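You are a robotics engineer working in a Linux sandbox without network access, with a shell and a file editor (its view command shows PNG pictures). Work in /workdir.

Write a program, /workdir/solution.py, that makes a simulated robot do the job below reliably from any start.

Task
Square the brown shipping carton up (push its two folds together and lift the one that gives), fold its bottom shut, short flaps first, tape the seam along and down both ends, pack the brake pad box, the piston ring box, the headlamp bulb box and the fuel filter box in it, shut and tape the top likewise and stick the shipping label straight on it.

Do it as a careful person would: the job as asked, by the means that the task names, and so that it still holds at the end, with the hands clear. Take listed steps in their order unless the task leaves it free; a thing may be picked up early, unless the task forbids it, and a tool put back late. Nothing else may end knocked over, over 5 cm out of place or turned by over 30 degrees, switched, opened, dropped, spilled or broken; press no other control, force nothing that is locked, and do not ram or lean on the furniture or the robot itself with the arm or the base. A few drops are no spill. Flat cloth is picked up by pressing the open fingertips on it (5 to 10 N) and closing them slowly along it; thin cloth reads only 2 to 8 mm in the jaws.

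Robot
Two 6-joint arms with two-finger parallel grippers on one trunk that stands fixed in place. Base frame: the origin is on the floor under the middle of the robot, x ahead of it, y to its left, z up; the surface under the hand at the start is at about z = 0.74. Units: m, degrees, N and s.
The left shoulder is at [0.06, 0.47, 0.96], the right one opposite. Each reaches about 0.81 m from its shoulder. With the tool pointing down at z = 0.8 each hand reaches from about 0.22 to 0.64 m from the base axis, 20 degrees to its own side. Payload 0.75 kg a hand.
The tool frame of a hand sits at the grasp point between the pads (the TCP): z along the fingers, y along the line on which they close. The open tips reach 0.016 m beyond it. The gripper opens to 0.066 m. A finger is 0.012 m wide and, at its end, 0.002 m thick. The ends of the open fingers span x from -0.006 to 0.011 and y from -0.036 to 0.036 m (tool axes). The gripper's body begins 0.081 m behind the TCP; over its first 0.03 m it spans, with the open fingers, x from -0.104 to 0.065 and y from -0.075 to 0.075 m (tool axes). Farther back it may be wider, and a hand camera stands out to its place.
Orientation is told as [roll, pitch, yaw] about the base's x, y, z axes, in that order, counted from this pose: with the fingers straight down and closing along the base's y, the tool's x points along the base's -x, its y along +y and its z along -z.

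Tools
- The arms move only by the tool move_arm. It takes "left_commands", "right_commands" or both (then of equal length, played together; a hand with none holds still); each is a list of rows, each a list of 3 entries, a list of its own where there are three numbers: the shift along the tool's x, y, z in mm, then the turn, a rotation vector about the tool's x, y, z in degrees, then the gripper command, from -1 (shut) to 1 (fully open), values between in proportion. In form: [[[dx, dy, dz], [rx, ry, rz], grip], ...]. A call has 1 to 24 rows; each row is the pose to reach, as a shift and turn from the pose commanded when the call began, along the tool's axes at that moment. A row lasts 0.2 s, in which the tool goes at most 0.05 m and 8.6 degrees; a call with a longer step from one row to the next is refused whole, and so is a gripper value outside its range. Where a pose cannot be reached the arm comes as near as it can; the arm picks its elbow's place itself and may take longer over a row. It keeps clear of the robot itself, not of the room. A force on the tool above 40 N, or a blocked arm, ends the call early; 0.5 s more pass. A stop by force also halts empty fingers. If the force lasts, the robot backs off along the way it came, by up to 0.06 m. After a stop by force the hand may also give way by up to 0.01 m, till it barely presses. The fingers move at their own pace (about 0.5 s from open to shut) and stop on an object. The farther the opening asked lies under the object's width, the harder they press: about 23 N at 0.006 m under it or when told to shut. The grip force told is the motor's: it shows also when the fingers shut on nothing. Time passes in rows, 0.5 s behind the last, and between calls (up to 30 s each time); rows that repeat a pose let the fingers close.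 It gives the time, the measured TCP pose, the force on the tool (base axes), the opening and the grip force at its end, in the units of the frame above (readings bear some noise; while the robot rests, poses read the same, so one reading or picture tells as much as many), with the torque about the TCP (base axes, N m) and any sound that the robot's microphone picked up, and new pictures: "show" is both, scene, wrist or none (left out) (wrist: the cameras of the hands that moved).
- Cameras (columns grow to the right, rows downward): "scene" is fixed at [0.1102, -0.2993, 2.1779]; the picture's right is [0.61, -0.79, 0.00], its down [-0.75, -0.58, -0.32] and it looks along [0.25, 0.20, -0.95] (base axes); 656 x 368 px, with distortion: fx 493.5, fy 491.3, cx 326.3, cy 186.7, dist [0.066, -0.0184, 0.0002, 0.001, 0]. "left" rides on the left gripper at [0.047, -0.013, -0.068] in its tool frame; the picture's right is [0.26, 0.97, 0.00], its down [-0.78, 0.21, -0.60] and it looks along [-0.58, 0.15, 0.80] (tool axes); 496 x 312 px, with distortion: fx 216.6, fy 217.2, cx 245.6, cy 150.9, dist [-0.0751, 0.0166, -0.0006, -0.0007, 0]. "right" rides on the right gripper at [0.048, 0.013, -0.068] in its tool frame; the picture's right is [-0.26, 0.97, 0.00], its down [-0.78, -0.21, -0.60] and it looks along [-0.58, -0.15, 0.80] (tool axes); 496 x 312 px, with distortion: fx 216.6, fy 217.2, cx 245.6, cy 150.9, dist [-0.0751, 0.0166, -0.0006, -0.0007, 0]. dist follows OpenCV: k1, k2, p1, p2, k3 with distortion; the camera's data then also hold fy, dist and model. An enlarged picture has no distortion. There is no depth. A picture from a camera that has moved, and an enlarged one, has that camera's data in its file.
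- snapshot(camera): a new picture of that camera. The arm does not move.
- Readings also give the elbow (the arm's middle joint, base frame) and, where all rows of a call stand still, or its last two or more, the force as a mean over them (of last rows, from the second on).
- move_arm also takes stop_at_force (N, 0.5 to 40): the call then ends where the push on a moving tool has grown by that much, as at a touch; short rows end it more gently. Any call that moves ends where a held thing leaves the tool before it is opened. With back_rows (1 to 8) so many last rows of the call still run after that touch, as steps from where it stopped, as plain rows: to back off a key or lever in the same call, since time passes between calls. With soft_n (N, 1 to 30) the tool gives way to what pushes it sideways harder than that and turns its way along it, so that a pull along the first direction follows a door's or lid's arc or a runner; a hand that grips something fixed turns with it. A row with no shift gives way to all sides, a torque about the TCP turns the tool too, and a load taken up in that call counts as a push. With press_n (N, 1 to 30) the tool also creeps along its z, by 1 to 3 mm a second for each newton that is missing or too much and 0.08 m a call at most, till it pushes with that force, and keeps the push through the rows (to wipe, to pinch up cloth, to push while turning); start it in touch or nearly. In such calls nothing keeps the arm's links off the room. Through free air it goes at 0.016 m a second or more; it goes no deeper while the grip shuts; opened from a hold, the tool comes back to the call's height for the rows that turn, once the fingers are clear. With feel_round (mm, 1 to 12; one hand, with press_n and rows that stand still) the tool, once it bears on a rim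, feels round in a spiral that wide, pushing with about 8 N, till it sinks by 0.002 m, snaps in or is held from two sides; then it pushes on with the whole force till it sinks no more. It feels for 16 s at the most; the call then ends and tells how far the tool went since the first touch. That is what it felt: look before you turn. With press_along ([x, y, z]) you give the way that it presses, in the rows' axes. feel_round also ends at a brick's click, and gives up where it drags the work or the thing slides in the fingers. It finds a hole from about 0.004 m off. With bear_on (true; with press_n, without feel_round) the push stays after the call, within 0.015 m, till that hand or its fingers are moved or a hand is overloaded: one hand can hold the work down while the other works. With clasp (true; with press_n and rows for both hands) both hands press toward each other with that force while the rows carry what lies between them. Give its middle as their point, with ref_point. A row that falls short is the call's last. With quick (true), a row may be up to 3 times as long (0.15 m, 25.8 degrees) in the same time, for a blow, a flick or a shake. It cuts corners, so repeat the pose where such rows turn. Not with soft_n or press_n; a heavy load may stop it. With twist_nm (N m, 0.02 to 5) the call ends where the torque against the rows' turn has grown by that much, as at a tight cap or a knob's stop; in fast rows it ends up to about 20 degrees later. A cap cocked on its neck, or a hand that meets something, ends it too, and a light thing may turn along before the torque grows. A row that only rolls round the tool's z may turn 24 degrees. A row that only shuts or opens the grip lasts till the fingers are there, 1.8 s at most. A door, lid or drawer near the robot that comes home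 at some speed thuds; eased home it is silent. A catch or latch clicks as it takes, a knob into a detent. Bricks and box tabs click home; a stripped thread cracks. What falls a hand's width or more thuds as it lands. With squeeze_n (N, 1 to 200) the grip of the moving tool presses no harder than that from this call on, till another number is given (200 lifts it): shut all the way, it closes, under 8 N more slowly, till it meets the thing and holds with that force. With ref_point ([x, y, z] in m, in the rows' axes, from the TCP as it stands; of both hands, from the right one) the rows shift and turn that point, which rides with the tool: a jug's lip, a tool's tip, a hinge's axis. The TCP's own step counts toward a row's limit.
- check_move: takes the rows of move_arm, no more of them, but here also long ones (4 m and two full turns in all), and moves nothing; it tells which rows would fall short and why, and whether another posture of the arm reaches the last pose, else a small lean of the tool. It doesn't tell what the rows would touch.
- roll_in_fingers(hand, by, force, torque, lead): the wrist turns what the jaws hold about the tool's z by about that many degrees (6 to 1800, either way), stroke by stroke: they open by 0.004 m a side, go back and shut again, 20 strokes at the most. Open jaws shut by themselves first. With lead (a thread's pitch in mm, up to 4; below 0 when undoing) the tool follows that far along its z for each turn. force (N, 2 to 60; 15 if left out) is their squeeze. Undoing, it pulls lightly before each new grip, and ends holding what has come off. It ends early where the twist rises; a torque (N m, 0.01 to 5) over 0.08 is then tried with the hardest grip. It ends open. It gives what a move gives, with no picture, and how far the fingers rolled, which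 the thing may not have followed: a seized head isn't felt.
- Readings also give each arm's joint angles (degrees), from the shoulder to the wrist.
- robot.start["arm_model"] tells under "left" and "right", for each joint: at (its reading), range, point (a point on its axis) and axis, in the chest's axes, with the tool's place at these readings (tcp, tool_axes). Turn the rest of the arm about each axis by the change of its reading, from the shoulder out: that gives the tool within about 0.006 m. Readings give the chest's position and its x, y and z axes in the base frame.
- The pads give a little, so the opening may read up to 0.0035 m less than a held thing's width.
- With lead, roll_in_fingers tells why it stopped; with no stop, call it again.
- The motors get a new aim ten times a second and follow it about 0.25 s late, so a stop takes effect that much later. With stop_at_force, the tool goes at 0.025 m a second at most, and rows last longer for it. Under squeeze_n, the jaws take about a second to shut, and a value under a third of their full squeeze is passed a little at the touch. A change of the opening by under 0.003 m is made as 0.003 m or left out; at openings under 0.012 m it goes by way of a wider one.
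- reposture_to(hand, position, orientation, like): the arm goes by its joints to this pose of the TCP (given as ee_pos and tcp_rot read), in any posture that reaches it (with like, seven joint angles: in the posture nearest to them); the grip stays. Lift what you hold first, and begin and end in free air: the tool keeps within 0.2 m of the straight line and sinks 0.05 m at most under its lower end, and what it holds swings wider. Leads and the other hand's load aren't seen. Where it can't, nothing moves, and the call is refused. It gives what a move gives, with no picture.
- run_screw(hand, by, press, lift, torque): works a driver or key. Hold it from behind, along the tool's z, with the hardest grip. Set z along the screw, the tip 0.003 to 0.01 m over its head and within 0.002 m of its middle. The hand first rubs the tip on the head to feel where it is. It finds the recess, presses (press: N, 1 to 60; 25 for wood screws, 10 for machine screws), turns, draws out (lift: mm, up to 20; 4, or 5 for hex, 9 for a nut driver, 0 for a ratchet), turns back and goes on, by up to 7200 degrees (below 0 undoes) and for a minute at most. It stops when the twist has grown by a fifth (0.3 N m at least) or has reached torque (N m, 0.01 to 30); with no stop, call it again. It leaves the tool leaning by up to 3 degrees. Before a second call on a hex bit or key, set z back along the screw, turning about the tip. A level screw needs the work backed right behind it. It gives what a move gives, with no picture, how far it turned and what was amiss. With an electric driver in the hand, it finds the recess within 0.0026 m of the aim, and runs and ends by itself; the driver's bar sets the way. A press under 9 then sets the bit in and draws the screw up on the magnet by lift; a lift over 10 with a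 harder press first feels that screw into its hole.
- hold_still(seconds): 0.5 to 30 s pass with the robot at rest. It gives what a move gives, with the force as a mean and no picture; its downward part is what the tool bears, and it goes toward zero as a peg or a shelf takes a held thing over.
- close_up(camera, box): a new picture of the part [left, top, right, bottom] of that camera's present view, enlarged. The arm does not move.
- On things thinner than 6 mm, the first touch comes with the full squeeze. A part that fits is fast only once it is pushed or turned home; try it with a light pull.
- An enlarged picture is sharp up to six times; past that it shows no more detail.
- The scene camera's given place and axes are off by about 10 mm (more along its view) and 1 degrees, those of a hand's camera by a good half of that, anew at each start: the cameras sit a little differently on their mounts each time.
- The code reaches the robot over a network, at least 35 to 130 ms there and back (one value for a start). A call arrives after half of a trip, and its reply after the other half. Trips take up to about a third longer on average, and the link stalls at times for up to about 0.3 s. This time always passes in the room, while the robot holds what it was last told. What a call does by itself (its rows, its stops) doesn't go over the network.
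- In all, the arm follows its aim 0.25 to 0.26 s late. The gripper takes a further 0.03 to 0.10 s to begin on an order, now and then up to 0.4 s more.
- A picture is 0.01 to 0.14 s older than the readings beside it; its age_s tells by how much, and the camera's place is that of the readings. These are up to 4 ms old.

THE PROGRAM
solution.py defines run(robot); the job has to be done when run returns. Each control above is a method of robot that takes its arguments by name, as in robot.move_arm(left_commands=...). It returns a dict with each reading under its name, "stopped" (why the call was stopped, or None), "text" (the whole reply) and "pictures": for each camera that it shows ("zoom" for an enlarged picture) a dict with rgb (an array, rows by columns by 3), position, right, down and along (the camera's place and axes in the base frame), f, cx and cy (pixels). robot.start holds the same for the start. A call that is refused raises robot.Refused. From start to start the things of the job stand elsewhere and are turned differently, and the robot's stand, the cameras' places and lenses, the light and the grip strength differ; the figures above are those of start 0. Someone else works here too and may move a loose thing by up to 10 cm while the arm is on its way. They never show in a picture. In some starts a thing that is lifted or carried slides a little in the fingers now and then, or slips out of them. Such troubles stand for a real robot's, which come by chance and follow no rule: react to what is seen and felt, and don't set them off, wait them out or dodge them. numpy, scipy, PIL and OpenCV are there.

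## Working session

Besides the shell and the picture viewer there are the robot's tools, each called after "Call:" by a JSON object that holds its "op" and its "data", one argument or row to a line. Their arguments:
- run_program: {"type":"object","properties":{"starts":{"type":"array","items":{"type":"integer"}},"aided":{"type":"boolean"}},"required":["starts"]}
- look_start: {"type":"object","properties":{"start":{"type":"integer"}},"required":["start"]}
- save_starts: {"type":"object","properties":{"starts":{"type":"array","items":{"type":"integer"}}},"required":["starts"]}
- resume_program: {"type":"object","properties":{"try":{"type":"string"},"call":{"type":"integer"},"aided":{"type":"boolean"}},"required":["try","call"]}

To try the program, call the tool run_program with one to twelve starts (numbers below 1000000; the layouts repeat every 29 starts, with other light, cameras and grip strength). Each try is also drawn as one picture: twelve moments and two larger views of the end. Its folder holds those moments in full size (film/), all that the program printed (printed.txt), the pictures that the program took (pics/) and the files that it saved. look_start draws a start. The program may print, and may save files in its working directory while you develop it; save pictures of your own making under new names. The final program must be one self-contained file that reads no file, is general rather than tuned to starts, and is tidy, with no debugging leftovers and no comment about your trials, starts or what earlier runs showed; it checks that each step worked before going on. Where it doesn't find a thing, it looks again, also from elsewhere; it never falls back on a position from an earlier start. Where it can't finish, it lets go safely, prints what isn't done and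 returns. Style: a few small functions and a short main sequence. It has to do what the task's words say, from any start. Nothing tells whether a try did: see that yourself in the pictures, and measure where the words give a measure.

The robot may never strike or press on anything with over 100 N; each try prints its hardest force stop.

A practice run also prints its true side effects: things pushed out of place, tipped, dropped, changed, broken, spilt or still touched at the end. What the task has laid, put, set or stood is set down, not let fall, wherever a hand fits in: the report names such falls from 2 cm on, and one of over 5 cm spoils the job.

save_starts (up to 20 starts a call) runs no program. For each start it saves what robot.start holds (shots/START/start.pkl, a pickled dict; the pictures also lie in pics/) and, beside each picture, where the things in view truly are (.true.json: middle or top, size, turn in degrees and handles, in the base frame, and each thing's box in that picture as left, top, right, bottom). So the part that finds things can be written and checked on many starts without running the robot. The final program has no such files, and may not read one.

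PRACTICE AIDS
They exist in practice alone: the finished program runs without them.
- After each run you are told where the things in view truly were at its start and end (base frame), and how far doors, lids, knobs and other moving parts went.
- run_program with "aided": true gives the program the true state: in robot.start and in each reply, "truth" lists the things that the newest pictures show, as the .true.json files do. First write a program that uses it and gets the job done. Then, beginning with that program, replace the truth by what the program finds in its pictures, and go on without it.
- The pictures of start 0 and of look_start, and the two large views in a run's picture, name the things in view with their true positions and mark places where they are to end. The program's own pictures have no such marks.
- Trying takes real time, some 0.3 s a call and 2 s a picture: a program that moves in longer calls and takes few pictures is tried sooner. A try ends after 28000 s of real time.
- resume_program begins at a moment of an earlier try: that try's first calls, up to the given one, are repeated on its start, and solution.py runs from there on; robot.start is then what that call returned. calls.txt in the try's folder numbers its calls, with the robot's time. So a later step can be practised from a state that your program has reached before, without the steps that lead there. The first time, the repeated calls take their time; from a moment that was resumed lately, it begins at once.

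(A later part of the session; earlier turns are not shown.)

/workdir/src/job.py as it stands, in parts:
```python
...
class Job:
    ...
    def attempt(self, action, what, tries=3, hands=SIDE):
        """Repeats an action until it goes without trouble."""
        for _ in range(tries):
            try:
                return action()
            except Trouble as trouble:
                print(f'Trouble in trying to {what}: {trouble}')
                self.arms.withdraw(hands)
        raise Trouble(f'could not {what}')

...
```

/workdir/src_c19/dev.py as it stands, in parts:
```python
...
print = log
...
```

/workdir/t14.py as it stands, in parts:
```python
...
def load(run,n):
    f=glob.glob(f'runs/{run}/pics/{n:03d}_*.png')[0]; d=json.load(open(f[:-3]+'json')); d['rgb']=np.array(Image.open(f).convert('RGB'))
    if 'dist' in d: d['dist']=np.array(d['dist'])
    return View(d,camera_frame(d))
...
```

```bash
cd /workdir; for s in 1009 1014 315 305 308; do echo "#$s"; grep -h "gauge\|offsets\|held\|tape \[\|Trouble\|touch" runs/184_start$s/log.txt | grep -v touch | cut -c1-130| sed 's/  */ /g; s/Trouble in trying to/T:/'; done; for s in 315 305; do echo "#$s"; grep -h "FAR\|  w[0-9]" runs/184_start$s/log.txt | sed 's/  */ /g' | head -30; done; python3 - <<'E'
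import pickle
o=pickle.load(open('v/bx0.pkl','rb'))+pickle.load(open('v/bx3.pkl','rb')); print(len(o))
for k,nm in ((2,'old'),(4,'new')):
    print(nm,'true>4',sum(r[k]>4 and 0<=r[k+1]<20 for r in o),'true>2.5',sum(r[k]>2.5 and 0<=r[k+1]<20 for r in o),'false>1.5',sum(r[k]>1.5 and r[k+1]>=20 for r in o),'false>2.5',sum(r[k]>2.5 and r[k+1]>=20 for r in o))
E
```

```text
#1009
 offsets [ 1.4 -0.1 0. -0.9 -2.4 -0.4] [-0.4 -0.2 0.4 -1.5 1.6 -0.3]
 76 (0.403,0.069) az 110 sh 2 lying fl [0 0 0 0] m 25 gauge [ 1. -6. 0.]
T: square the carton up: the folds did not give
T: square the carton up: the folds did not give
T: square the carton up: the folds did not give
T: square the carton up: stopped in row 6 (right hand): the arm was blocked (hand on something outside); the com
 held [4 2 4] f5 [ 4 2 -1] ASIDE-13 f8.5 [ 4 22 -5] f10 [ 5 20 0] f7
 BARE tape [59 60 59 59 60 60] [35 38 41] [59 61 62 61 61 63] [ 2 51 50]
 held [ 4 1 21] f5.5
 tape [58 59 59 59 59 60] [35 39 42] [60 61 61 61 61 63] [50 52 50]
#1014
 offsets [ 1. -0.4 0.8 -3.2 1.2 0.5] [ 1.3 0.2 -0.2 -2.9 1.4 -0.9]
 84 (0.439,0.064) az 82 sh 2 lying fl [0 0 0 0] m 38 gauge [-7. 2. 0.]
T: square the carton up: a fingertip slipped off its fold
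T: square the carton up: a fingertip slipped off its fold
 held [ 3 -3 -10] ASIDE-13 f5 [ 6 -1 -9] ASIDE-13 f8.5 [5 7 4] f5 [ 0 -2 5] f5.5
 tape [55 56 56 55 54 52] [45 46 48] [61 61 61 61 60 59] [48 48 48]
#315
 offsets [-0.5 -0.3 -0.1 1.7 2.6 1.2] [-1.1 -0.5 0.7 1.8 1.9 -4.3]
 83 (0.437,-0.069) az 82 sh 2 lying fl [0 0 0 0] m 41 gauge [-5. -4. -1.]
 held [ 2 2 16] f5 [5 0 4] f7 [ 3 16 12] f5 [ 2 2 -6] f5.5
 BARE tape [53 55 55 54 54 51] [33 31 30] [60 60 61 60 59 58] [ 1 44 45]
 held [ 3 2 15] f5.5
 tape [54 56 54 54 54 50] [31 30 30] [60 60 60 59 59 60] [43 39 45]
#305
 offsets [ 0.5 0.1 -0.1 -3.6 1.5 -1.8] [ 1.6 0.3 -0.4 -2. -1.3 2.7]
 131 (0.346,-0.036) az 45 sh 76 fl [ 1 1 -2 2] m 40 gauge [-0. 5. 1.]
 held [-1 -2 20] f5 [ 1 1 17] f7 [-2 3 9] f5 [-2 -1 -1] f3
 BARE tape [41 40 38 36 34 32] [48 45 46] [58 60 61 60 60 60] [63 65 3]
 held [ 0 -2 22] f8.5
 tape [41 39 36 35 32 30] [36 35 40] [58 60 60 60 60 60] [65 65 63]
#308
 offsets [-0.3 -0.3 0.1 2.5 -0.4 -1.9] [ 0.3 -0.2 0.2 -2.1 1.6 2.7]
 85 (0.398,-0.090) az 81 sh 2 lying fl [0 0 0 0] m 37 gauge [-2. -4. -0.]
 held [-2 -1 27] ASIDE+18 f5 [-3 0 25] ASIDE+18 f7 [-3 5 23] ASIDE+18 f5 [-5 0 24] f5.5
 tape [42 39 37 33 29 28] [41 41 43] [57 59 60 60 59 60] [59 56 55]
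#315
 FAR (0.417,0.007) az 50 sh 89 R [-10 -64 59] RF [ 0. -0. 31.]
 w0 want 22 read [-108 -4 19] d 28 F [-16. -14. 0.] carton [-2 -4] tilt 0.1 roller [-135 5 9] 
 w1 want 8 read [-105 -2 23] d 31 F [ 4. 10. -10.] carton [-2 -4] tilt 0.1 roller [-134 9 14] 
 w2 want -6 read [-105 1 0] d 31 F [-10. -5. -1.] carton [-2 -4] tilt 0.1 roller [-134 11 -9] 
 w3 want -6 read [-104 2 -7] d 32 F [-12. -8. 0.] carton [-2 -4] tilt 0.1 roller [-134 12 -17] 
 w4 want 1 read [-103 3 -4] d 33 F [ 0. 7. -8.] carton [-2 -4] tilt 0.1 roller [-133 15 -12] 
 w5 want 8 read [-102 4 -1] d 34 F [-16. -13. -2.] carton [-2 -4] tilt 0.1 roller [-136 16 -12] 
 w6 want 15 read [-101 3 15] d 35 F [-1. 5. -9.] carton [-2 -5] tilt 0.1 roller [-134 16 4] 
 w7 want 22 read [-103 3 15] d 33 F [-18. -14. -1.] carton [-2 -5] tilt 0.1 roller [-136 14 5] 
 w8 want 29 read [-102 3 31] d 34 F [-2. 3. -9.] carton [-1 -5] tilt 0.0 roller [-134 14 21] 
 w9 want 36 read [-102 3 32] d 34 F [-17. -14. 1.] carton [-1 -5] tilt 0.0 roller [-135 16 22] 
 w10 want 43 read [-102 3 43] d 34 F [-16. -13. 2.] carton [-1 -5] tilt 0.0 roller [-136 15 32] 
 w11 want 50 read [-102 2 52] d 34 F [-2. 3. -9.] carton [-1 -5] tilt 0.1 roller [-136 15 42] 
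 w12 want 57 read [-102 3 56] d 34 F [-17. -14. 1.] carton [-1 -5] tilt 0.1 roller [-134 14 46] 
 w13 want 64 read [-89 -2 74] d 47 F [-3. -0. -5.] carton [-1 -5] tilt 0.1 roller [-122 12 62] 
 w14 want 71 read [-63 -7 73] d 73 F [-10. -14. 1.] carton [-1 -5] tilt 0.1 roller [-61 10 68] 
 FAR (0.419,0.004) az 50 sh 89 R [-10 -65 60] RF [ 0. -1. 29.]
 w0 want 22 read [-111 5 30] d 25 F [-3. 4. -8.] carton [ 0 -1] tilt 0.1 roller [-135 -8 28] 
 w1 want 8 read [-111 7 28] d 25 F [ 3. 11. -9.] carton [ 0 -1] tilt 0.1 roller [-136 -5 22] 
 w2 want -6 read [-111 10 5] d 25 F [-6. 0. -1.] carton [ 0 -1] tilt 0.1 roller [-134 -4 1] rip
 w3 want -6 read [-111 11 -10] d 25 F [-11. -6. -1.] carton [ 0 -1] tilt 0.1 roller [-135 -1 -16] 
 w4 want 1 read [-112 14 -15] d 24 F [-16. -15. -2.] carton [ 0 -1] tilt 0.1 roller [-136 2 -20] 
 w5 want 8 read [-111 13 12] d 25 F [-2. 2. -6.] carton [ 0 -1] tilt 0.1 roller [-135 1 6] 
 w6 want 15 read [-111 13 4] d 25 F [-17. -15. -0.] carton [ 0 -1] tilt 0.1 roller [-134 1 -1] 
 w7 want 22 read [-110 12 16] d 26 F [-14. -10. -3.] carton [ 0 -1] tilt 0.1 roller [-135 -2 11] 
 w8 want 29 read [-110 11 31] d 26 F [-3. 2. -9.] carton [ 0 -1] tilt 0.1 roller [-136 -2 28] rip
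 w9 want 36 read [-111 11 33] d 25 F [-17. -14. 1.] carton [ 0 -1] tilt 0.1 roller [-136 -2 28] 
 w10 want 43 read [-111 12 43] d 25 F [ -4. 1. -10.] carton [ 0 -1] tilt 0.1 roller [-134 -1 39] rip
 w11 want 50 read [-110 12 50] d 26 F [-17. -14. 2.] carton [ 0 -1] tilt 0.1 roller [-136 -2 46] 
 w12 want 57 read [-107 9 63] d 29 F [-15. -12. 4.] carton [ 0 -1] tilt 0.1 roller [-122 -4 65] rip
#305
 FAR (0.340,-0.033) az 39 sh 88 R [-10 -63 59] RF [-0. 0. 29.]
 w0 want 22 read [-123 -2 23] d 13 F [-9. -6. 0.] carton [ 1 -4] tilt 0.1 roller [-135 4 16] 
 w1 want 8 read [-120 1 13] d 16 F [ 6. 12. -9.] carton [ 1 -4] tilt 0.1 roller [-135 3 5] 
 w2 want -6 read [-120 3 -13] d 16 F [-11. -9. -0.] carton [ 1 -4] tilt 0.1 roller [-134 4 -21] 
 w3 want -6 read [-118 4 -13] d 18 F [-1. 2. -8.] carton [ 1 -4] tilt 0.1 roller [-134 6 -21] 
 w4 want 1 read [-118 1 12] d 18 F [-4. -0. -2.] carton [ 1 -4] tilt 0.1 roller [-134 2 3] 
 w5 want 8 read [-118 1 11] d 18 F [ 0. 5. -5.] carton [ 1 -4] tilt 0.1 roller [-134 2 3] 
 w6 want 15 read [-117 4 11] d 19 F [ 2. 7. -9.] carton [ 1 -4] tilt 0.1 roller [-134 4 3] 
 w7 want 22 read [-117 4 8] d 19 F [-14. -15. 1.] carton [ 1 -4] tilt 0.1 roller [-135 4 -1] 
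 w8 want 29 read [-115 4 19] d 21 F [-6. -5. -7.] carton [ 1 -4] tilt 0.1 roller [-136 5 9] 
 w9 want 36 read [-115 1 36] d 21 F [-11. -12. -1.] carton [ 1 -4] tilt 0.1 roller [-135 2 27] 
 w10 want 43 read [-115 2 45] d 21 F [-15. -16. 2.] carton [ 1 -4] tilt 0.1 roller [-136 3 37] 
 w11 want 50 read [-115 3 54] d 21 F [-1. 2. -9.] carton [ 1 -4] tilt 0.1 roller [-135 4 45] 
 w12 want 57 read [-115 2 54] d 21 F [-12. -13. -0.] carton [ 1 -4] tilt 0.1 roller [-134 3 46] 
 w13 want 64 read [-114 4 58] d 22 F [-8. -7. -4.] carton [ 1 -4] tilt 0.1 roller [-134 5 50] 
 w14 want 71 read [-93 -5 79] d 43 F [ -7. -10. -1.] carton [ 1 -4] tilt 0.1 roller [-96 -4 75] rip
 FAR (0.343,-0.035) az 40 sh 88 R [-11 -64 59] RF [ 0. 0. 29.]
 w0 want 22 read [-97 5 18] d 39 F [-18. -14. 0.] carton [0 0] tilt 0.1 roller [-137 -14 8] 
 w1 want 8 read [-93 9 8] d 43 F [-17. -14. -0.] carton [0 0] tilt 0.1 roller [-137 -7 -5] 
 w2 want -6 read [-90 9 -4] d 46 F [-17. -13. -1.] carton [0 0] tilt 0.1 roller [-136 -8 -18] 
 w3 want -6 read [-90 11 -6] d 46 F [-17. -13. -1.] carton [0 0] tilt 0.1 roller [-136 -3 -20] 
 w4 want 1 read [-88 13 -5] d 48 F [-9. -3. -8.] carton [0 0] tilt 0.1 roller [-136 -4 -20] 
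 w5 want 8 read [-87 12 17] d 49 F [-2. 7. -8.] carton [0 0] tilt 0.1 roller [-134 -6 4] 
 w6 want 15 read [-87 12 19] d 49 F [-3. 6. -9.] carton [0 0] tilt 0.1 roller [-135 -4 5] 
 w7 want 22 read [-87 11 17] d 49 F [-15. -11. -2.] carton [1 0] tilt 0.0 roller [-136 -5 2] 
 w8 want 29 read [-87 13 27] d 49 F [-4. 3. -8.] carton [1 0] tilt 0.0 roller [-135 -4 14] 
 w9 want 36 read [-87 12 33] d 49 F [-17. -13. -0.] carton [1 0] tilt 0.0 roller [-136 -4 20] 
 w10 want 43 read [-87 10 43] d 49 F [-16. -13. 0.] carton [1 0] tilt 0.0 roller [-134 -6 31] 
 w11 want 50 read [-86 11 47] d 50 F [-11. -6. -6.] carton [1 0] tilt 0.0 roller [-135 -3 34] 
 w12 want 57 read [-86 12 58] d 50 F [-16. -12. -0.] carton [1 0] tilt 0.0 roller [-134 -5 46] 
516
old true>4 245 true>2.5 258 false>1.5 31 false>2.5 25
new true>4 251 true>2.5 261 false>1.5 31 false>2.5 25
```

```bash
cd /workdir && cp -r src src_c20 && wc -l src/*.py && grep -n "^def \|^class " src/job.py && cat bf.sh
```

```text
   455 src/core.py
   239 src/dev.py
   962 src/job.py
   367 src/see.py
    74 src/things.py
  2097 total
10:def viewpoint(target, rotation, distance):
15:def first_found(what, least, fits):
23:class Job:
99:def work_place(job, distance):
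112:def is_easy(arms, hand, frame):
118:def find_flat_carton(job):
124:def feel_carton(job, hand):
136:def calibrate(job):
154:def find_gun(job, hands=SIDE):
160:def find_board(job):
167:def survey(job):
176:def to_gun(job, points):
180:class Squeeze:
232:def drag(job, shift):
242:def best_shift(job):
254:def land(arms, frames, along):
270:def squeeze_open(job, gap, rise):
320:def is_square(job):
331:def open_up(job, gap, rise):
340:def square_up(job):
346:def turn_up(job):
369:def stand_up(job):
374:def together(steps):
378:def lifted(frames, height):
382:def come_down(job, steps, lift=0.07):
392:def pinching_long_flaps(carton, angle):
397:def carry_and_spread(job):
419:def in_place(job):
425:def spread(job):
429:def folding(carton, flap, angle, force):
434:def jaw_width(angle):
438:def at_end(carton, hand, tilt, *spot):
444:def bend_in(job):
482:def fold_short_flaps(job):
486:def on_top(job, along, across, az=58, tilt=54):
491:def bear_on(arms, frame, force):
498:def spanning_seam(job):
502:def beside_seam(job):
506:def bend_shut(job):
536:def shut_and_hold(job):
549:def steady(job):
556:def gun_at(job, along, up, tilt, across=0.0, side=0.0):
562:def gun_grip(job):
568:def gun_way(job):
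575:def grasp(arms, hand, grip, look, height):
587:def check_hold(arms, hand, width):
593:def take_gun(job):
613:def put_gun_back(job):
622:def take_hold(job, frame, way, forces):
637:def roll_off(job, frames, way, forces, least=0):
650:def tape_top(job, end):
660:def tape_wall(job, end):
669:def lay_tape(job):
687:def seal(job, lane):
696:def shows_tape(spots, *views):
701:def bare_strokes(job):
716:def is_sealed(job):
725:def shut_and_tape(job):
731:def clasping(middle, az, roll, tilt, gap=0.0):
737:def lay_down(job):
759:def tip_over(job):
766:def berth(job, name):
772:def placing(job, name):
784:def over_flaps(frame):
788:def pick(job, name, destination, hold):
807:def lower_into(job, frame, short):
815:def part_boxes(job):
827:def put_in(job, name):
841:def inside(job, frame):
845:def look_at_box(job, name, place, az, distance):
853:def box_sightings(job, name):
866:def packed(job, name):
872:def pack(job):
877:def label_hand(job, hang):
884:def take_label(job):
905:def stick_label(job):
925:def is_labelled(job):
934:def put_label_on(job):
953:def run(robot):
#!/bin/bash
# final build
cd /workdir && cat src/core.py src/things.py src/see.py src/job.py > solution.py && python3 -c "exec(open('solution.py').read())" && wc -l solution.py
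```

```bash
cd /workdir && sed -n '/^def take_gun/,/^def tip_over/p' src/job.py
```

```text
def take_gun(job):
    """Lifts the handle in an easy grip, so that it swings to its stop on the hand, and only then grips hard."""
    def look():
        job.gun = first_found('tape gun', 3, [job.sight.wrist(LEFT).gun(place_of(job.gun), (0.04, 0.04))])
        return gun_grip(job)

    arms = job.arms
    find_gun(job, [LEFT])
    arms.grip({LEFT: OPEN}, 1)
    arms.travel(LEFT, shifted(gun_grip(job), 0.12 * Z), gun_grip(job), *gun_way(job))
    grasp(arms, LEFT, look(), look, 0.055)
    arms.grip({LEFT: SHUT}, 7, squeeze_n=18)
    check_hold(arms, LEFT, 0.02)
    way = gun_way(job)
    arms.move({LEFT: [shifted(gun_grip(job), 0.07 * Z + 0.012 * job.gun[:3, 0]), way[0]]}, 0.08)
    arms.grip({LEFT: SHUT}, 4, squeeze_n=200)
    arms.tool[LEFT] = inv(GUN_HELD)[:3, 3]
    arms.move({LEFT: way[1:]}, 0.12)


def put_gun_back(job):
    arms, job.gun = job.arms, job.gun_home
    arms.move({LEFT: gun_way(job)[::-1]}, 0.12)
    arms.tool[LEFT] = 0 * Z
    arms.reach({LEFT: shifted(gun_grip(job), 0.004 * Z)}, 0.06)
    arms.grip({LEFT: 0.4})
    arms.move({LEFT: shifted(gun_grip(job), 0.15 * Z)})


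def take_hold(job, frame, way, forces):
    """Presses the roller on the card, harder and then to either side, until the tape is heard to take."""
    arms = job.arms
    for aside in np.outer(job.lane + vec(0, 0.016, -0.016), job.carton.frame[:3, 1]):
        arms.relax([LEFT])
        arms.reach({LEFT: shifted(frame, aside - 0.024 * way)}, 0.08, 0.004)
        for force in forces:
            arms.heard = ''
            arms.track({LEFT: shifted(frame, aside)}, {LEFT: force * way})
            if 'rip' in arms.heard:
                return aside, force
        arms.move({LEFT: shifted(frame, aside - 0.024 * way)}, 0.08)
    raise Trouble('the tape did not take')


def roll_off(job, frames, way, forces, least=0):
    """Lays tape along these poses, close enough to leave no gap, until the roller runs off the edge of the face that it presses on."""
    arms, way = job.arms, job.carton.frame[:3, :3] @ way
    aside, force = take_hold(job, frames[0], way, forces)
    depths = []
    for frame in frames:
        arms.track({LEFT: shifted(frame, aside)}, {LEFT: max(force + 1.5, least) * way})
        depths.append(-arms.error(LEFT, frame) @ way)
        if depths[-1] > np.median(depths) + 0.014:
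            break
    arms.relax([LEFT])


def tape_top(job, end):
    """From the middle of the seam to one end."""
    start, tilts = (0.035, (20, 10)) if end > 0 else (0.045, (10, 0))
    job.arms.reach({LEFT: gun_at(job, start, 0.095, tilts[0])}, 0.1, 0.005)
    frames = [gun_at(job, start + end * gone, FACE + 0.012, np.interp(gone, (0, 0.06), tilts), 0, 1)
              for gone in np.arange(0, 0.18 - end * start, 0.013)]
    roll_off(job, frames, -Z, (5, 8, 10), 10)
    job.arms.move({LEFT: gun_at(job, end * 0.165, 0.05, tilts[1])}, 0.08)


def tape_wall(job, end):
    """Down first and then up over the edge, since the roller may be a finger's width higher or lower than the arm reads."""
    tilt, side = (58, 3) if end > 0 else (-6, 0)
    job.arms.reach({LEFT: [gun_at(job, end * 0.17, 0.09, 10), gun_at(job, end * 0.17, 0.03, tilt, 0, side)]}, 0.1, 0.005)
    frames = [gun_at(job, end * 0.136, up, tilt, 0, side) for up in (0.022, 0.008, -0.006, *np.arange(-0.006, 0.11, 0.007))]
    roll_off(job, frames, -end * X, (3, 5.5, 7, 8.5))
    job.arms.move({LEFT: gun_at(job, end * 0.11, 0.105, tilt, 0, side)}, 0.06)


def lay_tape(job):
    """Makes the strokes that are still wanting. The first holds the flaps, and frees the right hand from the seam."""
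    arms = job.arms
    try:
        for stroke, end in job.bare:
            stroke(job, end)
            job.expect(taped=True)
            if arms.grips[RIGHT] == OPEN:
                arms.shift({RIGHT: 0.04 * Z})
                steady(job)
    finally:
        if arms.holds(LEFT):
            roller = at(inv(job.carton.frame) @ arms.pose(LEFT), arms.tool[LEFT])
            arms.shift({LEFT: max(0.11 - roller[2], 0) * Z}, 0.08)
            arms.move({LEFT: gun_at(job, roller[0] / 2, 0.11, 0, 0.1)}, 0.1, 25)
            put_gun_back(job)


def seal(job, lane):
    """The gun sits a little differently in each grip, so each try aims at another lane across the seam."""
    job.lane = lane
    job.attempt(lambda: (steady if job.carton.taped else shut_and_hold)(job), 'hold the long flaps shut')
    job.attempt(lambda: take_gun(job), 'take the tape gun', hands=[LEFT])
    lay_tape(job)
    job.arms.draw_back(RIGHT)


def shows_tape(spots, *views):
    """Glare can give tape the colour of card in one view."""
    return all(any(view.contrast(spot) > 0.07 for view in views) for spot in spots)


def bare_strokes(job):
    """Looks from above and from both ends, every 2 cm, for strokes that have left a place bare."""
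    carton = job.look()
    above = job.sight.scene(carton.point(0, 0, FACE), 0.2)
    for hand, end in SIDE.items():
        job.arms.grip({hand: OPEN}, 1)
        job.arms.travel(hand, pose(carton.point(end * 0.24, 0, FACE + 0.05), lean(carton.az + 90 + 90 * end, 0)))
        view = job.sight.wrist(hand)
        view.align(carton)
        if not shows_tape(carton.frame @ [pose(vec(end * along, 0, FACE)) for along in np.arange(0.01, 0.12, 0.02)], view, above):
            yield tape_top, end
        if not shows_tape(carton.frame @ [pose(vec(end * 0.124, 0, FACE - down), turn(Y, 90 * end)) for down in (0.012, 0.03, 0.048)], view):
            yield tape_wall, end


def is_sealed(job):
    job.bare = [(stroke, end) for end in (1, -1) for stroke in (tape_top, tape_wall)]
    if job.carton.taped:
        job.expect(flaps=(90, 90, 90, 90))
        job.bare = list(bare_strokes(job))
        job.expect(taped=any((tape_top, end) not in job.bare for end in (1, -1)))
    return not job.bare


def shut_and_tape(job):
    lanes = cycle((0.003, 0.012, -0.007))
    spread(job)
    job.until(lambda: is_sealed(job), lambda: seal(job, next(lanes)), 'shut and tape the carton', tries=6)


def clasping(middle, az, roll, tilt, gap=0.0):
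    """Both hands on the end walls; fingertips hold only when they stand nearly square to the card."""
    aims = {LEFT: turn(X, -50) @ lean(180, tilt - 6, 180), RIGHT: turn(X, -38) @ lean(0, tilt)}
    return {hand: pose(middle, turn(Z, az) @ turn(X, roll)) @ pose(side * (0.126 + gap) * X, aims[hand]) for hand, side in SIDE.items()}


def lay_down(job):
    """Clasps the taped carton near one side, so that it swings over when lifted, and lays it down open end first."""
    arms, az, first = job.arms, job.carton.az, job.carton.point(0, 0.06, 0.004)
    goal = Carton(0.44, at(job.gun, GUN_HANDLE)[1] - 0.32, 90, lying=True, based=True)
    shift = vec(0.39, goal.y, first[2]) - first
    way = [(first, az, 0, 72)] * 2
    way += [(first + share * shift + 0.02 * Z, az + share * (90 - az), 0, 72 + 14 * share) for share in (0, 0.3, 0.6, 1)]
    way += [(vec(x, goal.y, TABLE + height), 90, roll, tilt) for x, height, roll, tilt in (
        (0.405, 0.175, 18, 86), (0.42, 0.192, 36, 86), (0.43, 0.205, 52, 86), (0.44, 0.215, 62, 86),
        (0.44, 0.185, 62, 84), (0.44, 0.16, 62, 80), (0.44, 0.147, 62, 80), (0.44, 0.142, 62, 80))]
    arms.grip({LEFT: SHUT, RIGHT: SHUT}, 1)
    come_down(job, [clasping(*way[0], 0.025), *(clasping(*step) for step in way)], 0.09)
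    arms.move(clasping(*way[0]), 0.04)
    for step in way:
        arms.track(clasping(*step), {hand: -9 * side * heading(step[1]) for hand, side in SIDE.items()})
    arms.move(clasping(*way[-1]), 0.05)
    arms.shift({hand: vec(0, 0.02 * side, 0.008) for hand, side in SIDE.items()}, 0.05)
    arms.move(lifted(clasping(*way[-1][:3], 60, 0.04), 0.1))
    job.carton = goal
    job.expect()


def tip_over(job):
```

```bash
cd /workdir && grep -n "heard" src/*.py && cat once_w.py && for s in 1009 315 305 308 1014; do echo == $s; grep -n "rip\|wall\|cells\|bare" runs/184_start$s/printed.txt | cut -c1-220 | head -40; done
```

```text
src/core.py:231:        self.robot, self.reading, self.heard, self.row = robot, robot.start, '', 0
src/core.py:272:        self.heard += ' '.join(line for line in self.reading['text'].splitlines() if line.startswith('heard'))
src/dev.py:28:            if extra and name not in ('snapshot', 'close_up') and not all(l.startswith('heard') for l in extra): log('   NOTE', DEV['n'], ' | '.join(extra)[:300])
src/dev.py:191:    h = ' '.join(l[7:] for l in arms.reading['text'].splitlines() if l.startswith('heard'))
src/job.py:623:    """Presses the roller on the card, harder and then to either side, until the tape is heard to take."""
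src/job.py:629:            arms.heard = ''
src/job.py:631:            if 'rip' in arms.heard:
def roll_off(job, frames, way, forces, least=0):
    arms, wall, way = job.arms, way[2] == 0, job.carton.frame[:3, :3] @ way
    far = wall and way @ job.carton.frame[:3, 0] > 0
    aside, force = take_hold(job, frames[0], way, forces)
    depths = []
    if far: log('  FAR', show(job.carton), 'R', mm(at(inv(job.carton.frame), arms.pose(RIGHT)[:3, 3])), 'RF', np.round(arms.reading['right_ft_force']))
    for k, frame in enumerate(frames):
        arms.heard = ''
        arms.track({LEFT: shifted(frame, aside)}, {LEFT: max(force + 1.5, least) * way})
        depths.append(-arms.error(LEFT, frame) @ way)
        if far:
            C = inv(job.carton.frame); H = arms.pose(LEFT); text = ''
            F = (C[:3, :3] @ arms.reading['left_ft_force']).round()
            if refresh():
                t = true_carton(job.carton.based); g = (*DEV.get('gauge', vec(0, 0)) / 1000, 0)
                text = f'carton {mm(at(C, t.frame[:3, 3] + g))[:2]} tilt {DEV["tilt"]}{"?" * DEV["stale"]}'
                if 'red tape gun' in FRESH: T = true_gun(-H[:3, 1]); text += f' roller {mm(at(inv(t.frame), T[:3, 3]))}'
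            log(f'   w{k} want {mm(at(C, at(frame, arms.tool[LEFT])))[2]} read {mm(at(C, at(H, arms.tool[LEFT])))} d {1000 * depths[-1]:.0f} F {F} {text} {"rip" * ("rip" in arms.heard)}')
        if depths[-1] > np.median(depths) + 0.014:
            break
    arms.relax([LEFT])
== 1009
== 315
== 305
== 308
== 1014
```

```bash
cd /workdir && sed -n 1,122p src/job.py && sed -n '/^class Arms/,$p' src/core.py
```

```text
# ---------------------------------------------------------------- the job

# For each look at the flat carton: the hand's heading off the arm's, its tilt and roll, and its distance.
VIEWPOINTS = ((60, 55, -160, 0.2), (0, 20, -60, 0.2), (-60, 40, -60, 0.22), (30, 40, 60, 0.22),
              (-30, 40, 0, 0.26), (60, 55, 160, 0.2), (-30, 55, 120, 0.2))


def viewpoint(target, rotation, distance):
    """The pose in which a hand's camera sees a point clear of the open fingers."""
    return pose(target - rotation @ vec(-0.4 * distance, 0, distance), rotation)


def first_found(what, least, fits):
    """The first of these fits that shows well enough; later ones, and the looks that they need, are not made."""
    for found, merit in fits:
        if merit > least:
            return found
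    raise Trouble(f'the {what} was not found')


class Job:
    """The robot and what is known of its things."""

    def __init__(self, robot):
        self.arms = Arms(robot)
        self.sight = Sight(robot, self.arms)
        self.carton = self.place = self.gun = self.gun_home = self.board = self.lane = None
        self.goods, self.bare = {}, []
        self.arms.obstacles = {'table and boards': (pose(vec(0, 0, TABLE)), vec(2, 2, 0.07)),
                               'stand': (pose(vec(-0.1, 0, TABLE)), vec(0.27, 0.6, 0.1)),
                               'back of the table': (pose(vec(0.9, 0, TABLE)), vec(0.2, 1, 0.25))}

    def clear_view(self, frame, half, hands=SIDE):
        """Swings arms aside until they hide nothing of this box from the scene camera."""
        points = at(frame, half * list(product(*(np.linspace(-1, 1, int(size / 0.03) + 2) for size in half))))
        for hand in hands:
            now = self.arms.joints(hand)
            bends = [raised(now, up)[1:3] for up in (0, 15, 35)] + [(12, 77)]
            choices = [vec(swing, *bend, *now[3:]) for swing in np.arange(now[0], -110, -12) for bend in bends]
            choices = [now] + [joints for joints in choices if self.arms.clearance(hand, joints) > 0.04]
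            self.arms.swing(hand, min(choices, key=lambda joints: self.sight.hidden(points, *arm_balls(hand, joints)).sum()))

    def peer(self, hand, target, rotation, distance):
        self.arms.grip({hand: OPEN}, 1)
        self.arms.travel(hand, viewpoint(target, rotation, distance))
        return self.sight.wrist(hand)

    def views(self, frame, half, hands=SIDE):
        """Views of a box: from the scene camera, and then from several sides with the nearest of the hands that are free."""
        self.clear_view(frame, half, hands)
        middle = frame[:3, 3]
        yield self.sight.scene(middle, 0.12 + 0.9 * half.max())
        for hand in sorted(hands, key=lambda hand: SIDE[hand] * (0.1 - middle[1]))[:1]:
            for az in (-20, 25):
                yield self.peer(hand, middle, lean(azimuth(middle - SHOULDER[hand]) + az, 10), 0.26)

    def expect(self, **changes):
        self.carton = replace(self.carton, **changes)
        self.arms.obstacles['carton'] = self.carton.bounds()

    def look(self, *others, loose=(), hands=SIDE):
        """Measures the carton anew; it stands as expected or in one of these other ways."""
        frame, half = self.carton.bounds()
        self.expect(**vars(first_found('carton', 6, (max((view.carton(guess, loose) for guess in (self.carton, *others)), key=second)
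                                                     for view in self.views(frame, half + 0.01, hands)))))
        return self.carton

    def confirm(self):
        """With the hands about to take hold, checks that nobody has moved the carton."""
        view = self.sight.scene(self.carton.point(0, 0, 0), 0.3)
        carton, merit = view.carton(self.carton)
        if apart(carton.level, self.carton.level)[0] > 0.012 and merit > 5 + view.support(carton_faces(self.carton, view.eye)):
            self.expect(**vars(carton))
            raise Trouble('the carton was moved')

    def attempt(self, action, what, tries=3, hands=SIDE):
        """Repeats an action until it goes without trouble."""
        for _ in range(tries):
            try:
                return action()
            except Trouble as trouble:
                print(f'Trouble in trying to {what}: {trouble}')
                self.arms.withdraw(hands)
        raise Trouble(f'could not {what}')

    def until(self, done, action, what, tries=3):
        """Repeats an action until its check passes."""
        for _ in range(tries):
            if done():
                return
            with suppress(Trouble):
                self.attempt(action, what, 1)
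        if not done():
            raise Trouble(f'could not {what}')


def work_place(job, distance):
    """A place on the table between the boards that both arms reach, side on to the left shoulder."""
    def drawback(carton):
        middle, corners = vec(carton.x, carton.y, SHOULDER[LEFT][2]), [carton.point(along, -0.089, -FACE) for along in (-0.124, 0, 0.124)]
        return (3 * abs(norm(middle - SHOULDER[LEFT]) - distance) + abs(carton.x - 0.38) + 5 * max(norm(middle - SHOULDER[RIGHT]) - 0.635, 0)
                + 8 * max(0.018 - box_distance(corners, *job.board).min(), 0))

    handle = at(job.gun_home, GUN_HANDLE)
    places = [dict(x=x, y=y, az=azimuth(vec(x, y, 0) - SHOULDER[LEFT]) + 99)
              for x in np.arange(max(0.345, handle[0] - 0.022), 0.5, 0.005) for y in handle[1] - np.arange(0.235, 0.4, 0.005)]
    return min(places, key=lambda place: drawback(Carton(**place, based=True)))


def is_easy(arms, hand, frame):
    joints = postures(hand, frame)[0]
    return (0.25 < stretch(hand, frame) < REACH and joint_room(hand, [frame], joints) > 6
            and abs(joints[4]) > 20 and arms.clearance(hand, joints) > 0.035)


def find_flat_carton(job):
    carton = first_found('carton', 9, (view.flat_carton() for view in job.views(pose(vec(0.43, 0, TABLE)), vec(0.2, 0.33, 0.02))))
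    job.carton, job.arms.obstacles['carton'] = carton, carton.bounds()
    return carton

class Arms:
    """Moves the hands along paths of poses and keeps track of what they were told."""

    def __init__(self, robot):
        self.robot, self.reading, self.heard, self.row = robot, robot.start, '', 0
        self.grips = {hand: OPEN for hand in SIDE}
        self.offsets = {hand: np.zeros(6) for hand in SIDE}  # by how much the joints truly lie beyond their readings
        self.aim = {hand: self.read_pose(hand) for hand in SIDE}  # the last command, as the readings would give it
        self.lag = {hand: SAG * Z for hand in SIDE}
        self.tool = {hand: 0 * Z for hand in SIDE}  # the point of each hand that is steered and that pushes
        self.obstacles, self.adrift = {}, set()

    def read_pose(self, hand):
        rotation = Rotation.from_euler('xyz', self.reading[hand + '_tcp_rot'], degrees=True).as_matrix()
        return backed(pose(self.reading[hand + '_ee_pos'], rotation @ DOWN), -TIP)

    def joints(self, hand):
        return np.delete(self.reading[hand + '_joint angles'], 2) + self.offsets[hand]

    def pose(self, hand):
        return joint_frames(hand, self.joints(hand))[2]

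    def aimed_joints(self, hand):
        return following(hand, self.aim[hand], self.joints(hand)) + self.offsets[hand]

    def opening(self, hand):
        return self.reading[hand + '_finger_gap']

    def goal(self, hand):
        return shifted(joint_frames(hand, self.aimed_joints(hand))[2], -self.lag[hand])

    def error(self, hand, goal):
        return at(goal, self.tool[hand]) - at(self.pose(hand), self.tool[hand])

    def trail(self, hand):
        return apart(self.aim[hand], self.read_pose(hand))[0]

    def holds(self, hand):
        return self.grips[hand] == SHUT and self.opening(hand) > 0.0015 and self.reading[hand + '_grasp_force'] > 3

    def call(self, name, aims, **arguments):
        try:
            self.reading = getattr(self.robot, name)(**arguments)
        except self.robot.Refused as refusal:
            raise Trouble(str(refusal)) from None
        self.heard += ' '.join(line for line in self.reading['text'].splitlines() if line.startswith('heard'))
        self.aim.update({hand: self.read_pose(hand) for hand in aims} if self.reading['stopped'] else aims)
        if self.reading['stopped']:
            self.adrift.update(aims)
            raise Trouble(self.reading['stopped'])

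    def anchor(self, hands):
        """Rows are relative, so after a stop or a pose out of reach their origin is set anew."""
        for hand in hands:
            if hand in self.adrift or self.trail(hand) > 0.04:
                self.reposture(hand, self.aimed_joints(hand))

    def play(self, rows, **options):
        """Sends one pose for each row and hand."""
        for self.row in range(0, len(next(iter(rows.values()))), 24):
            commands, parts = {}, {hand: frames[self.row:self.row + 24] for hand, frames in rows.items()}
            for hand, frames in parts.items():
                steps = [inv(backed(self.aim[hand], TIP)) @ backed(frame, TIP) for frame in frames]
                commands[hand + '_commands'] = [
                    [(1000 * step[:3, 3]).tolist(), turn_vector(step[:3, :3]).tolist(), self.grips[hand]] for step in steps]
            self.call('move_arm', {hand: frames[-1] for hand, frames in parts.items()}, **commands, **options)

    def follow(self, paths, speed, spin, slowness=1, **options):
        """Friction can pass for a blow, and a flap between open fingers for a held thing, so a stopped path is taken up again, slowly."""
        rows = {hand: [self.aim[hand]] for hand in paths}
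        for step in zip(*paths.values()):
            ends = {hand: (rows[hand][-1], frame) for hand, frame in zip(paths, step)}
            seconds = slowness * max(seconds_for(hand, *leg, speed, spin, self.tool[hand].any()) for hand, leg in ends.items())
            count = max(1, int(np.ceil(seconds / 0.2)))
            for hand, leg in ends.items():
                rows[hand] += [blend(*leg, (row + 1) / count) for row in range(count)]
        try:
            self.play({hand: frames[1:] for hand, frames in rows.items()}, **options)
        except Trouble as trouble:
            stop = re.search(r'row (\d+).*(force|held thing)', str(trouble))
            if options or not stop or (slowness > 1 if stop[2] == 'force' else SHUT in map(self.grips.get, paths)):
                raise
            self.follow({hand: frames[self.row + int(stop[1]):] for hand, frames in rows.items()}, speed, spin, 3)

    def move(self, paths, speed=0.15, spin=35, **options):
        """Follows a pose or a list of poses for each hand named; two lists go in step."""
        aims = {}
        for hand, path in paths.items():
            path = [within_reach(hand, shifted(frame, self.lag[hand]), self.tool[hand]) for frame in np.reshape(path, (-1, 4, 4))]
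            aims[hand] = [joint_frames(hand, passed[-1] - self.offsets[hand])[2] for passed in legs(hand, path, self.joints(hand))]
        self.follow(aims, speed, spin, **options)

    def relax(self, hands=SIDE):
        self.lag.update({hand: SAG * Z for hand in hands})

    def shift(self, shifts, speed=0.15):
        """Moves from where the hands are, whatever they were pressing toward."""
        self.relax(shifts)
        self.move({hand: [self.pose(hand), shifted(self.pose(hand), shift)] for hand, shift in shifts.items()}, speed)

    def reach(self, paths, speed=0.12, tolerance=0.002):
        """Moves through free air and then makes up for the sag and friction of the joints."""
        self.move(paths, speed)
        goals = {hand: self.goal(hand) for hand in paths}
        self.anchor(paths)
        for _ in range(3):
            errors = {hand: self.error(hand, goal) for hand, goal in goals.items()}
            errors = {hand: error for hand, error in errors.items() if norm(error) > tolerance}
            if not errors:
                break
            for hand, error in errors.items():
                self.lag[hand] = np.clip(self.lag[hand] + 0.8 * error, (-0.015, -0.015, -0.001), (0.015, 0.015, 0.025))
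            self.move({hand: goals[hand] for hand in errors})

    def approach(self, paths):
        """Goes the last way to a thing slowly, and stops if it is met too soon."""
        self.move(paths, 0.04, stop_at_force=20)

    def track(self, frames, pushes=None, firm=True):
        """Moves on under load and makes up in the next move for what the hands fell short by, except into something firm."""
        pushes = pushes or {hand: 0 * Z for hand in frames}
        self.move({hand: self.pushing(hand, frame, pushes[hand]) for hand, frame in frames.items()}, 0.08, 25)
        for hand, frame in frames.items():
            error, way = self.error(hand, frame), firm * pushes[hand] / (norm(pushes[hand]) + 1e-9)
            self.lag[hand] = np.clip(self.lag[hand] + 0.6 * (error - error @ way * way), -0.035, 0.035)

    def touch(self, frames):
        """Sets fingertips down on what lies at these poses and gives the heights at which they came to rest."""
        for hand in frames:
            self.lag[hand][2] = SAG
        self.move({hand: self.pushing(hand, frame, -7 * Z) for hand, frame in frames.items()}, 0.03)
        return {hand: tip_height(self.pose(hand)) for hand in frames}

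    def wait(self, seconds):
        self.play({hand: [self.aim[hand]] * round(seconds / 0.2) for hand in SIDE})

    def set_down(self, hands):
        """Lowers what these hands hold until it bears on something, and lets go."""
        if hands:
            with suppress(Trouble):
                self.move({hand: pose((*self.pose(hand)[:2, 3], TABLE + 0.015), self.pose(hand)[:3, :3]) for hand in hands},
                          0.04, stop_at_force=14)
            with suppress(Trouble):
                self.grip({hand: opened(self.opening(hand) + 0.016) for hand in hands})

    def draw_back(self, hand):
        self.relax([hand])
        frame = self.pose(hand)
        rise = np.clip(TABLE + 0.33 - frame[2, 3], 0, 0.12)
        eased = shifted(frame, 0.05 * rise * Z)
        with suppress(Trouble):
            self.move({hand: [eased, backed(eased, rise / 2), shifted(backed(eased, rise / 2), rise * Z)]}, 0.08)

    def withdraw(self, hands=SIDE):
        """Frees the hands from whatever they were at."""
        self.set_down([hand for hand in hands if self.holds(hand)])
        for hand in hands:
            self.tool[hand] = 0 * Z
            self.draw_back(hand)

    def pushing(self, hand, frame, force):
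        """The pose to aim for so that the soft joints push with this force at `frame`."""
        frame = within_reach(hand, frame, self.tool[hand])
        axes, points, _ = joint_frames(hand, following(hand, frame, self.joints(hand)))
        levers = np.cross(axes, frame[:3, 3] - points)
        give = np.cross(axes, at(frame, self.tool[hand]) - points) @ force / STIFFNESS
        give *= min(1, MOST_GIVE / (norm(give @ levers) + 1e-9))
        return pose(frame[:3, 3] + give @ levers, cv2.Rodrigues(give @ axes)[0] @ frame[:3, :3])

    def grip(self, grips, rows=3, **options):
        self.grips.update({hand: float(grip) for hand, grip in grips.items()})
        self.play({hand: [self.aim[hand]] * rows for hand in grips}, **options)

    def clearance(self, hand, joints):
        """The room between the arm in this posture and its surroundings."""
        other = LEFT if hand == RIGHT else RIGHT
        (centres, radii), (others, other_radii) = arm_balls(hand, joints), arm_balls(other, self.joints(other))
        room = [box_distance(centres, *box) for box in self.obstacles.values()]
        room.append((norm(centres[:, None] - others, axis=-1) - other_radii).min(1))
        return (np.min(room, axis=0) - radii).min()

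    def lack_of_room(self, hand, route):
        """How much too near the arm comes to anything on a way through these postures; close to either end less room will do."""
        rooms = np.array([self.clearance(hand, joints) for joints in between(route)])
        tips = np.array([joint_frames(hand, joints)[2][:3, 3] for joints in between(route)])
        wanted = np.min([rooms[end] + 0.4 * norm(tips - tips[end], axis=1) for end in (0, -1)], axis=0)
        return (np.minimum(wanted, 0.045) - rooms).max()

    def reposture(self, hand, joints):
        joints = joints - self.offsets[hand]
        frame = joint_frames(hand, joints)[2]
        angles = Rotation.from_matrix(frame[:3, :3] @ DOWN).as_euler('xyz', degrees=True)
        self.call('reposture_to', {hand: frame}, hand=hand, position=backed(frame, TIP)[:3, 3].tolist(),
                  orientation=angles.tolist(), like=np.insert(joints, 2, 0).tolist())
        self.adrift.discard(hand)

    def bend_elbow(self, hand):
        """A straight elbow folds the wrong way when the arm is lifted, so the forearm dips first."""
        joints = self.joints(hand)
        if joints[2] < 30:
            bends = vec(0, 0, 6, 0, 6, 0), vec(0, -17, 40, 0, -17, 0)
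            self.follow({hand: [joint_frames(hand, joints + bend)[2] for bend in bends]}, 0.05, 15)

    def swing(self, hand, goal):
        """Goes by the joints to a posture, lifting the arm over what lies between."""
        start = self.joints(hand)
        if np.allclose(start, goal):
            return
        best, least = None, np.inf
        for up, down in sorted(product((0, 12, 25, 40, 60), repeat=2), key=sum):
            route = [start, raised(start, up), raised(goal, down), goal]
            if least > 0.004 and (lack := self.lack_of_room(hand, route)) < least - 0.002:
                best, least = route, lack
        self.relax([hand])
        # Rows cannot steer the wrist where it is straight, so that part is left to the joints.
        for straight, part in groupby(between(best)[1:], key=lambda joints: abs(joints[4]) < 15):
            part = list(part)
            if straight:
                for joints in part[::-6][::-1]:
                    self.reposture(hand, joints)
            else:
                self.move({hand: [joint_frames(hand, joints)[2] for joints in part]}, 0.24, 42)
        self.anchor([hand])

    def travel(self, hand, *path):
        """Goes to the start of a path, in the posture from which all of it can be followed."""
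        path = [within_reach(hand, frame) for frame in path]
        self.swing(hand, max(postures(hand, path[0]), key=lambda joints: min(joint_room(hand, path, joints), 12)
                             - 0.01 * norm(joints - self.joints(hand))))
```

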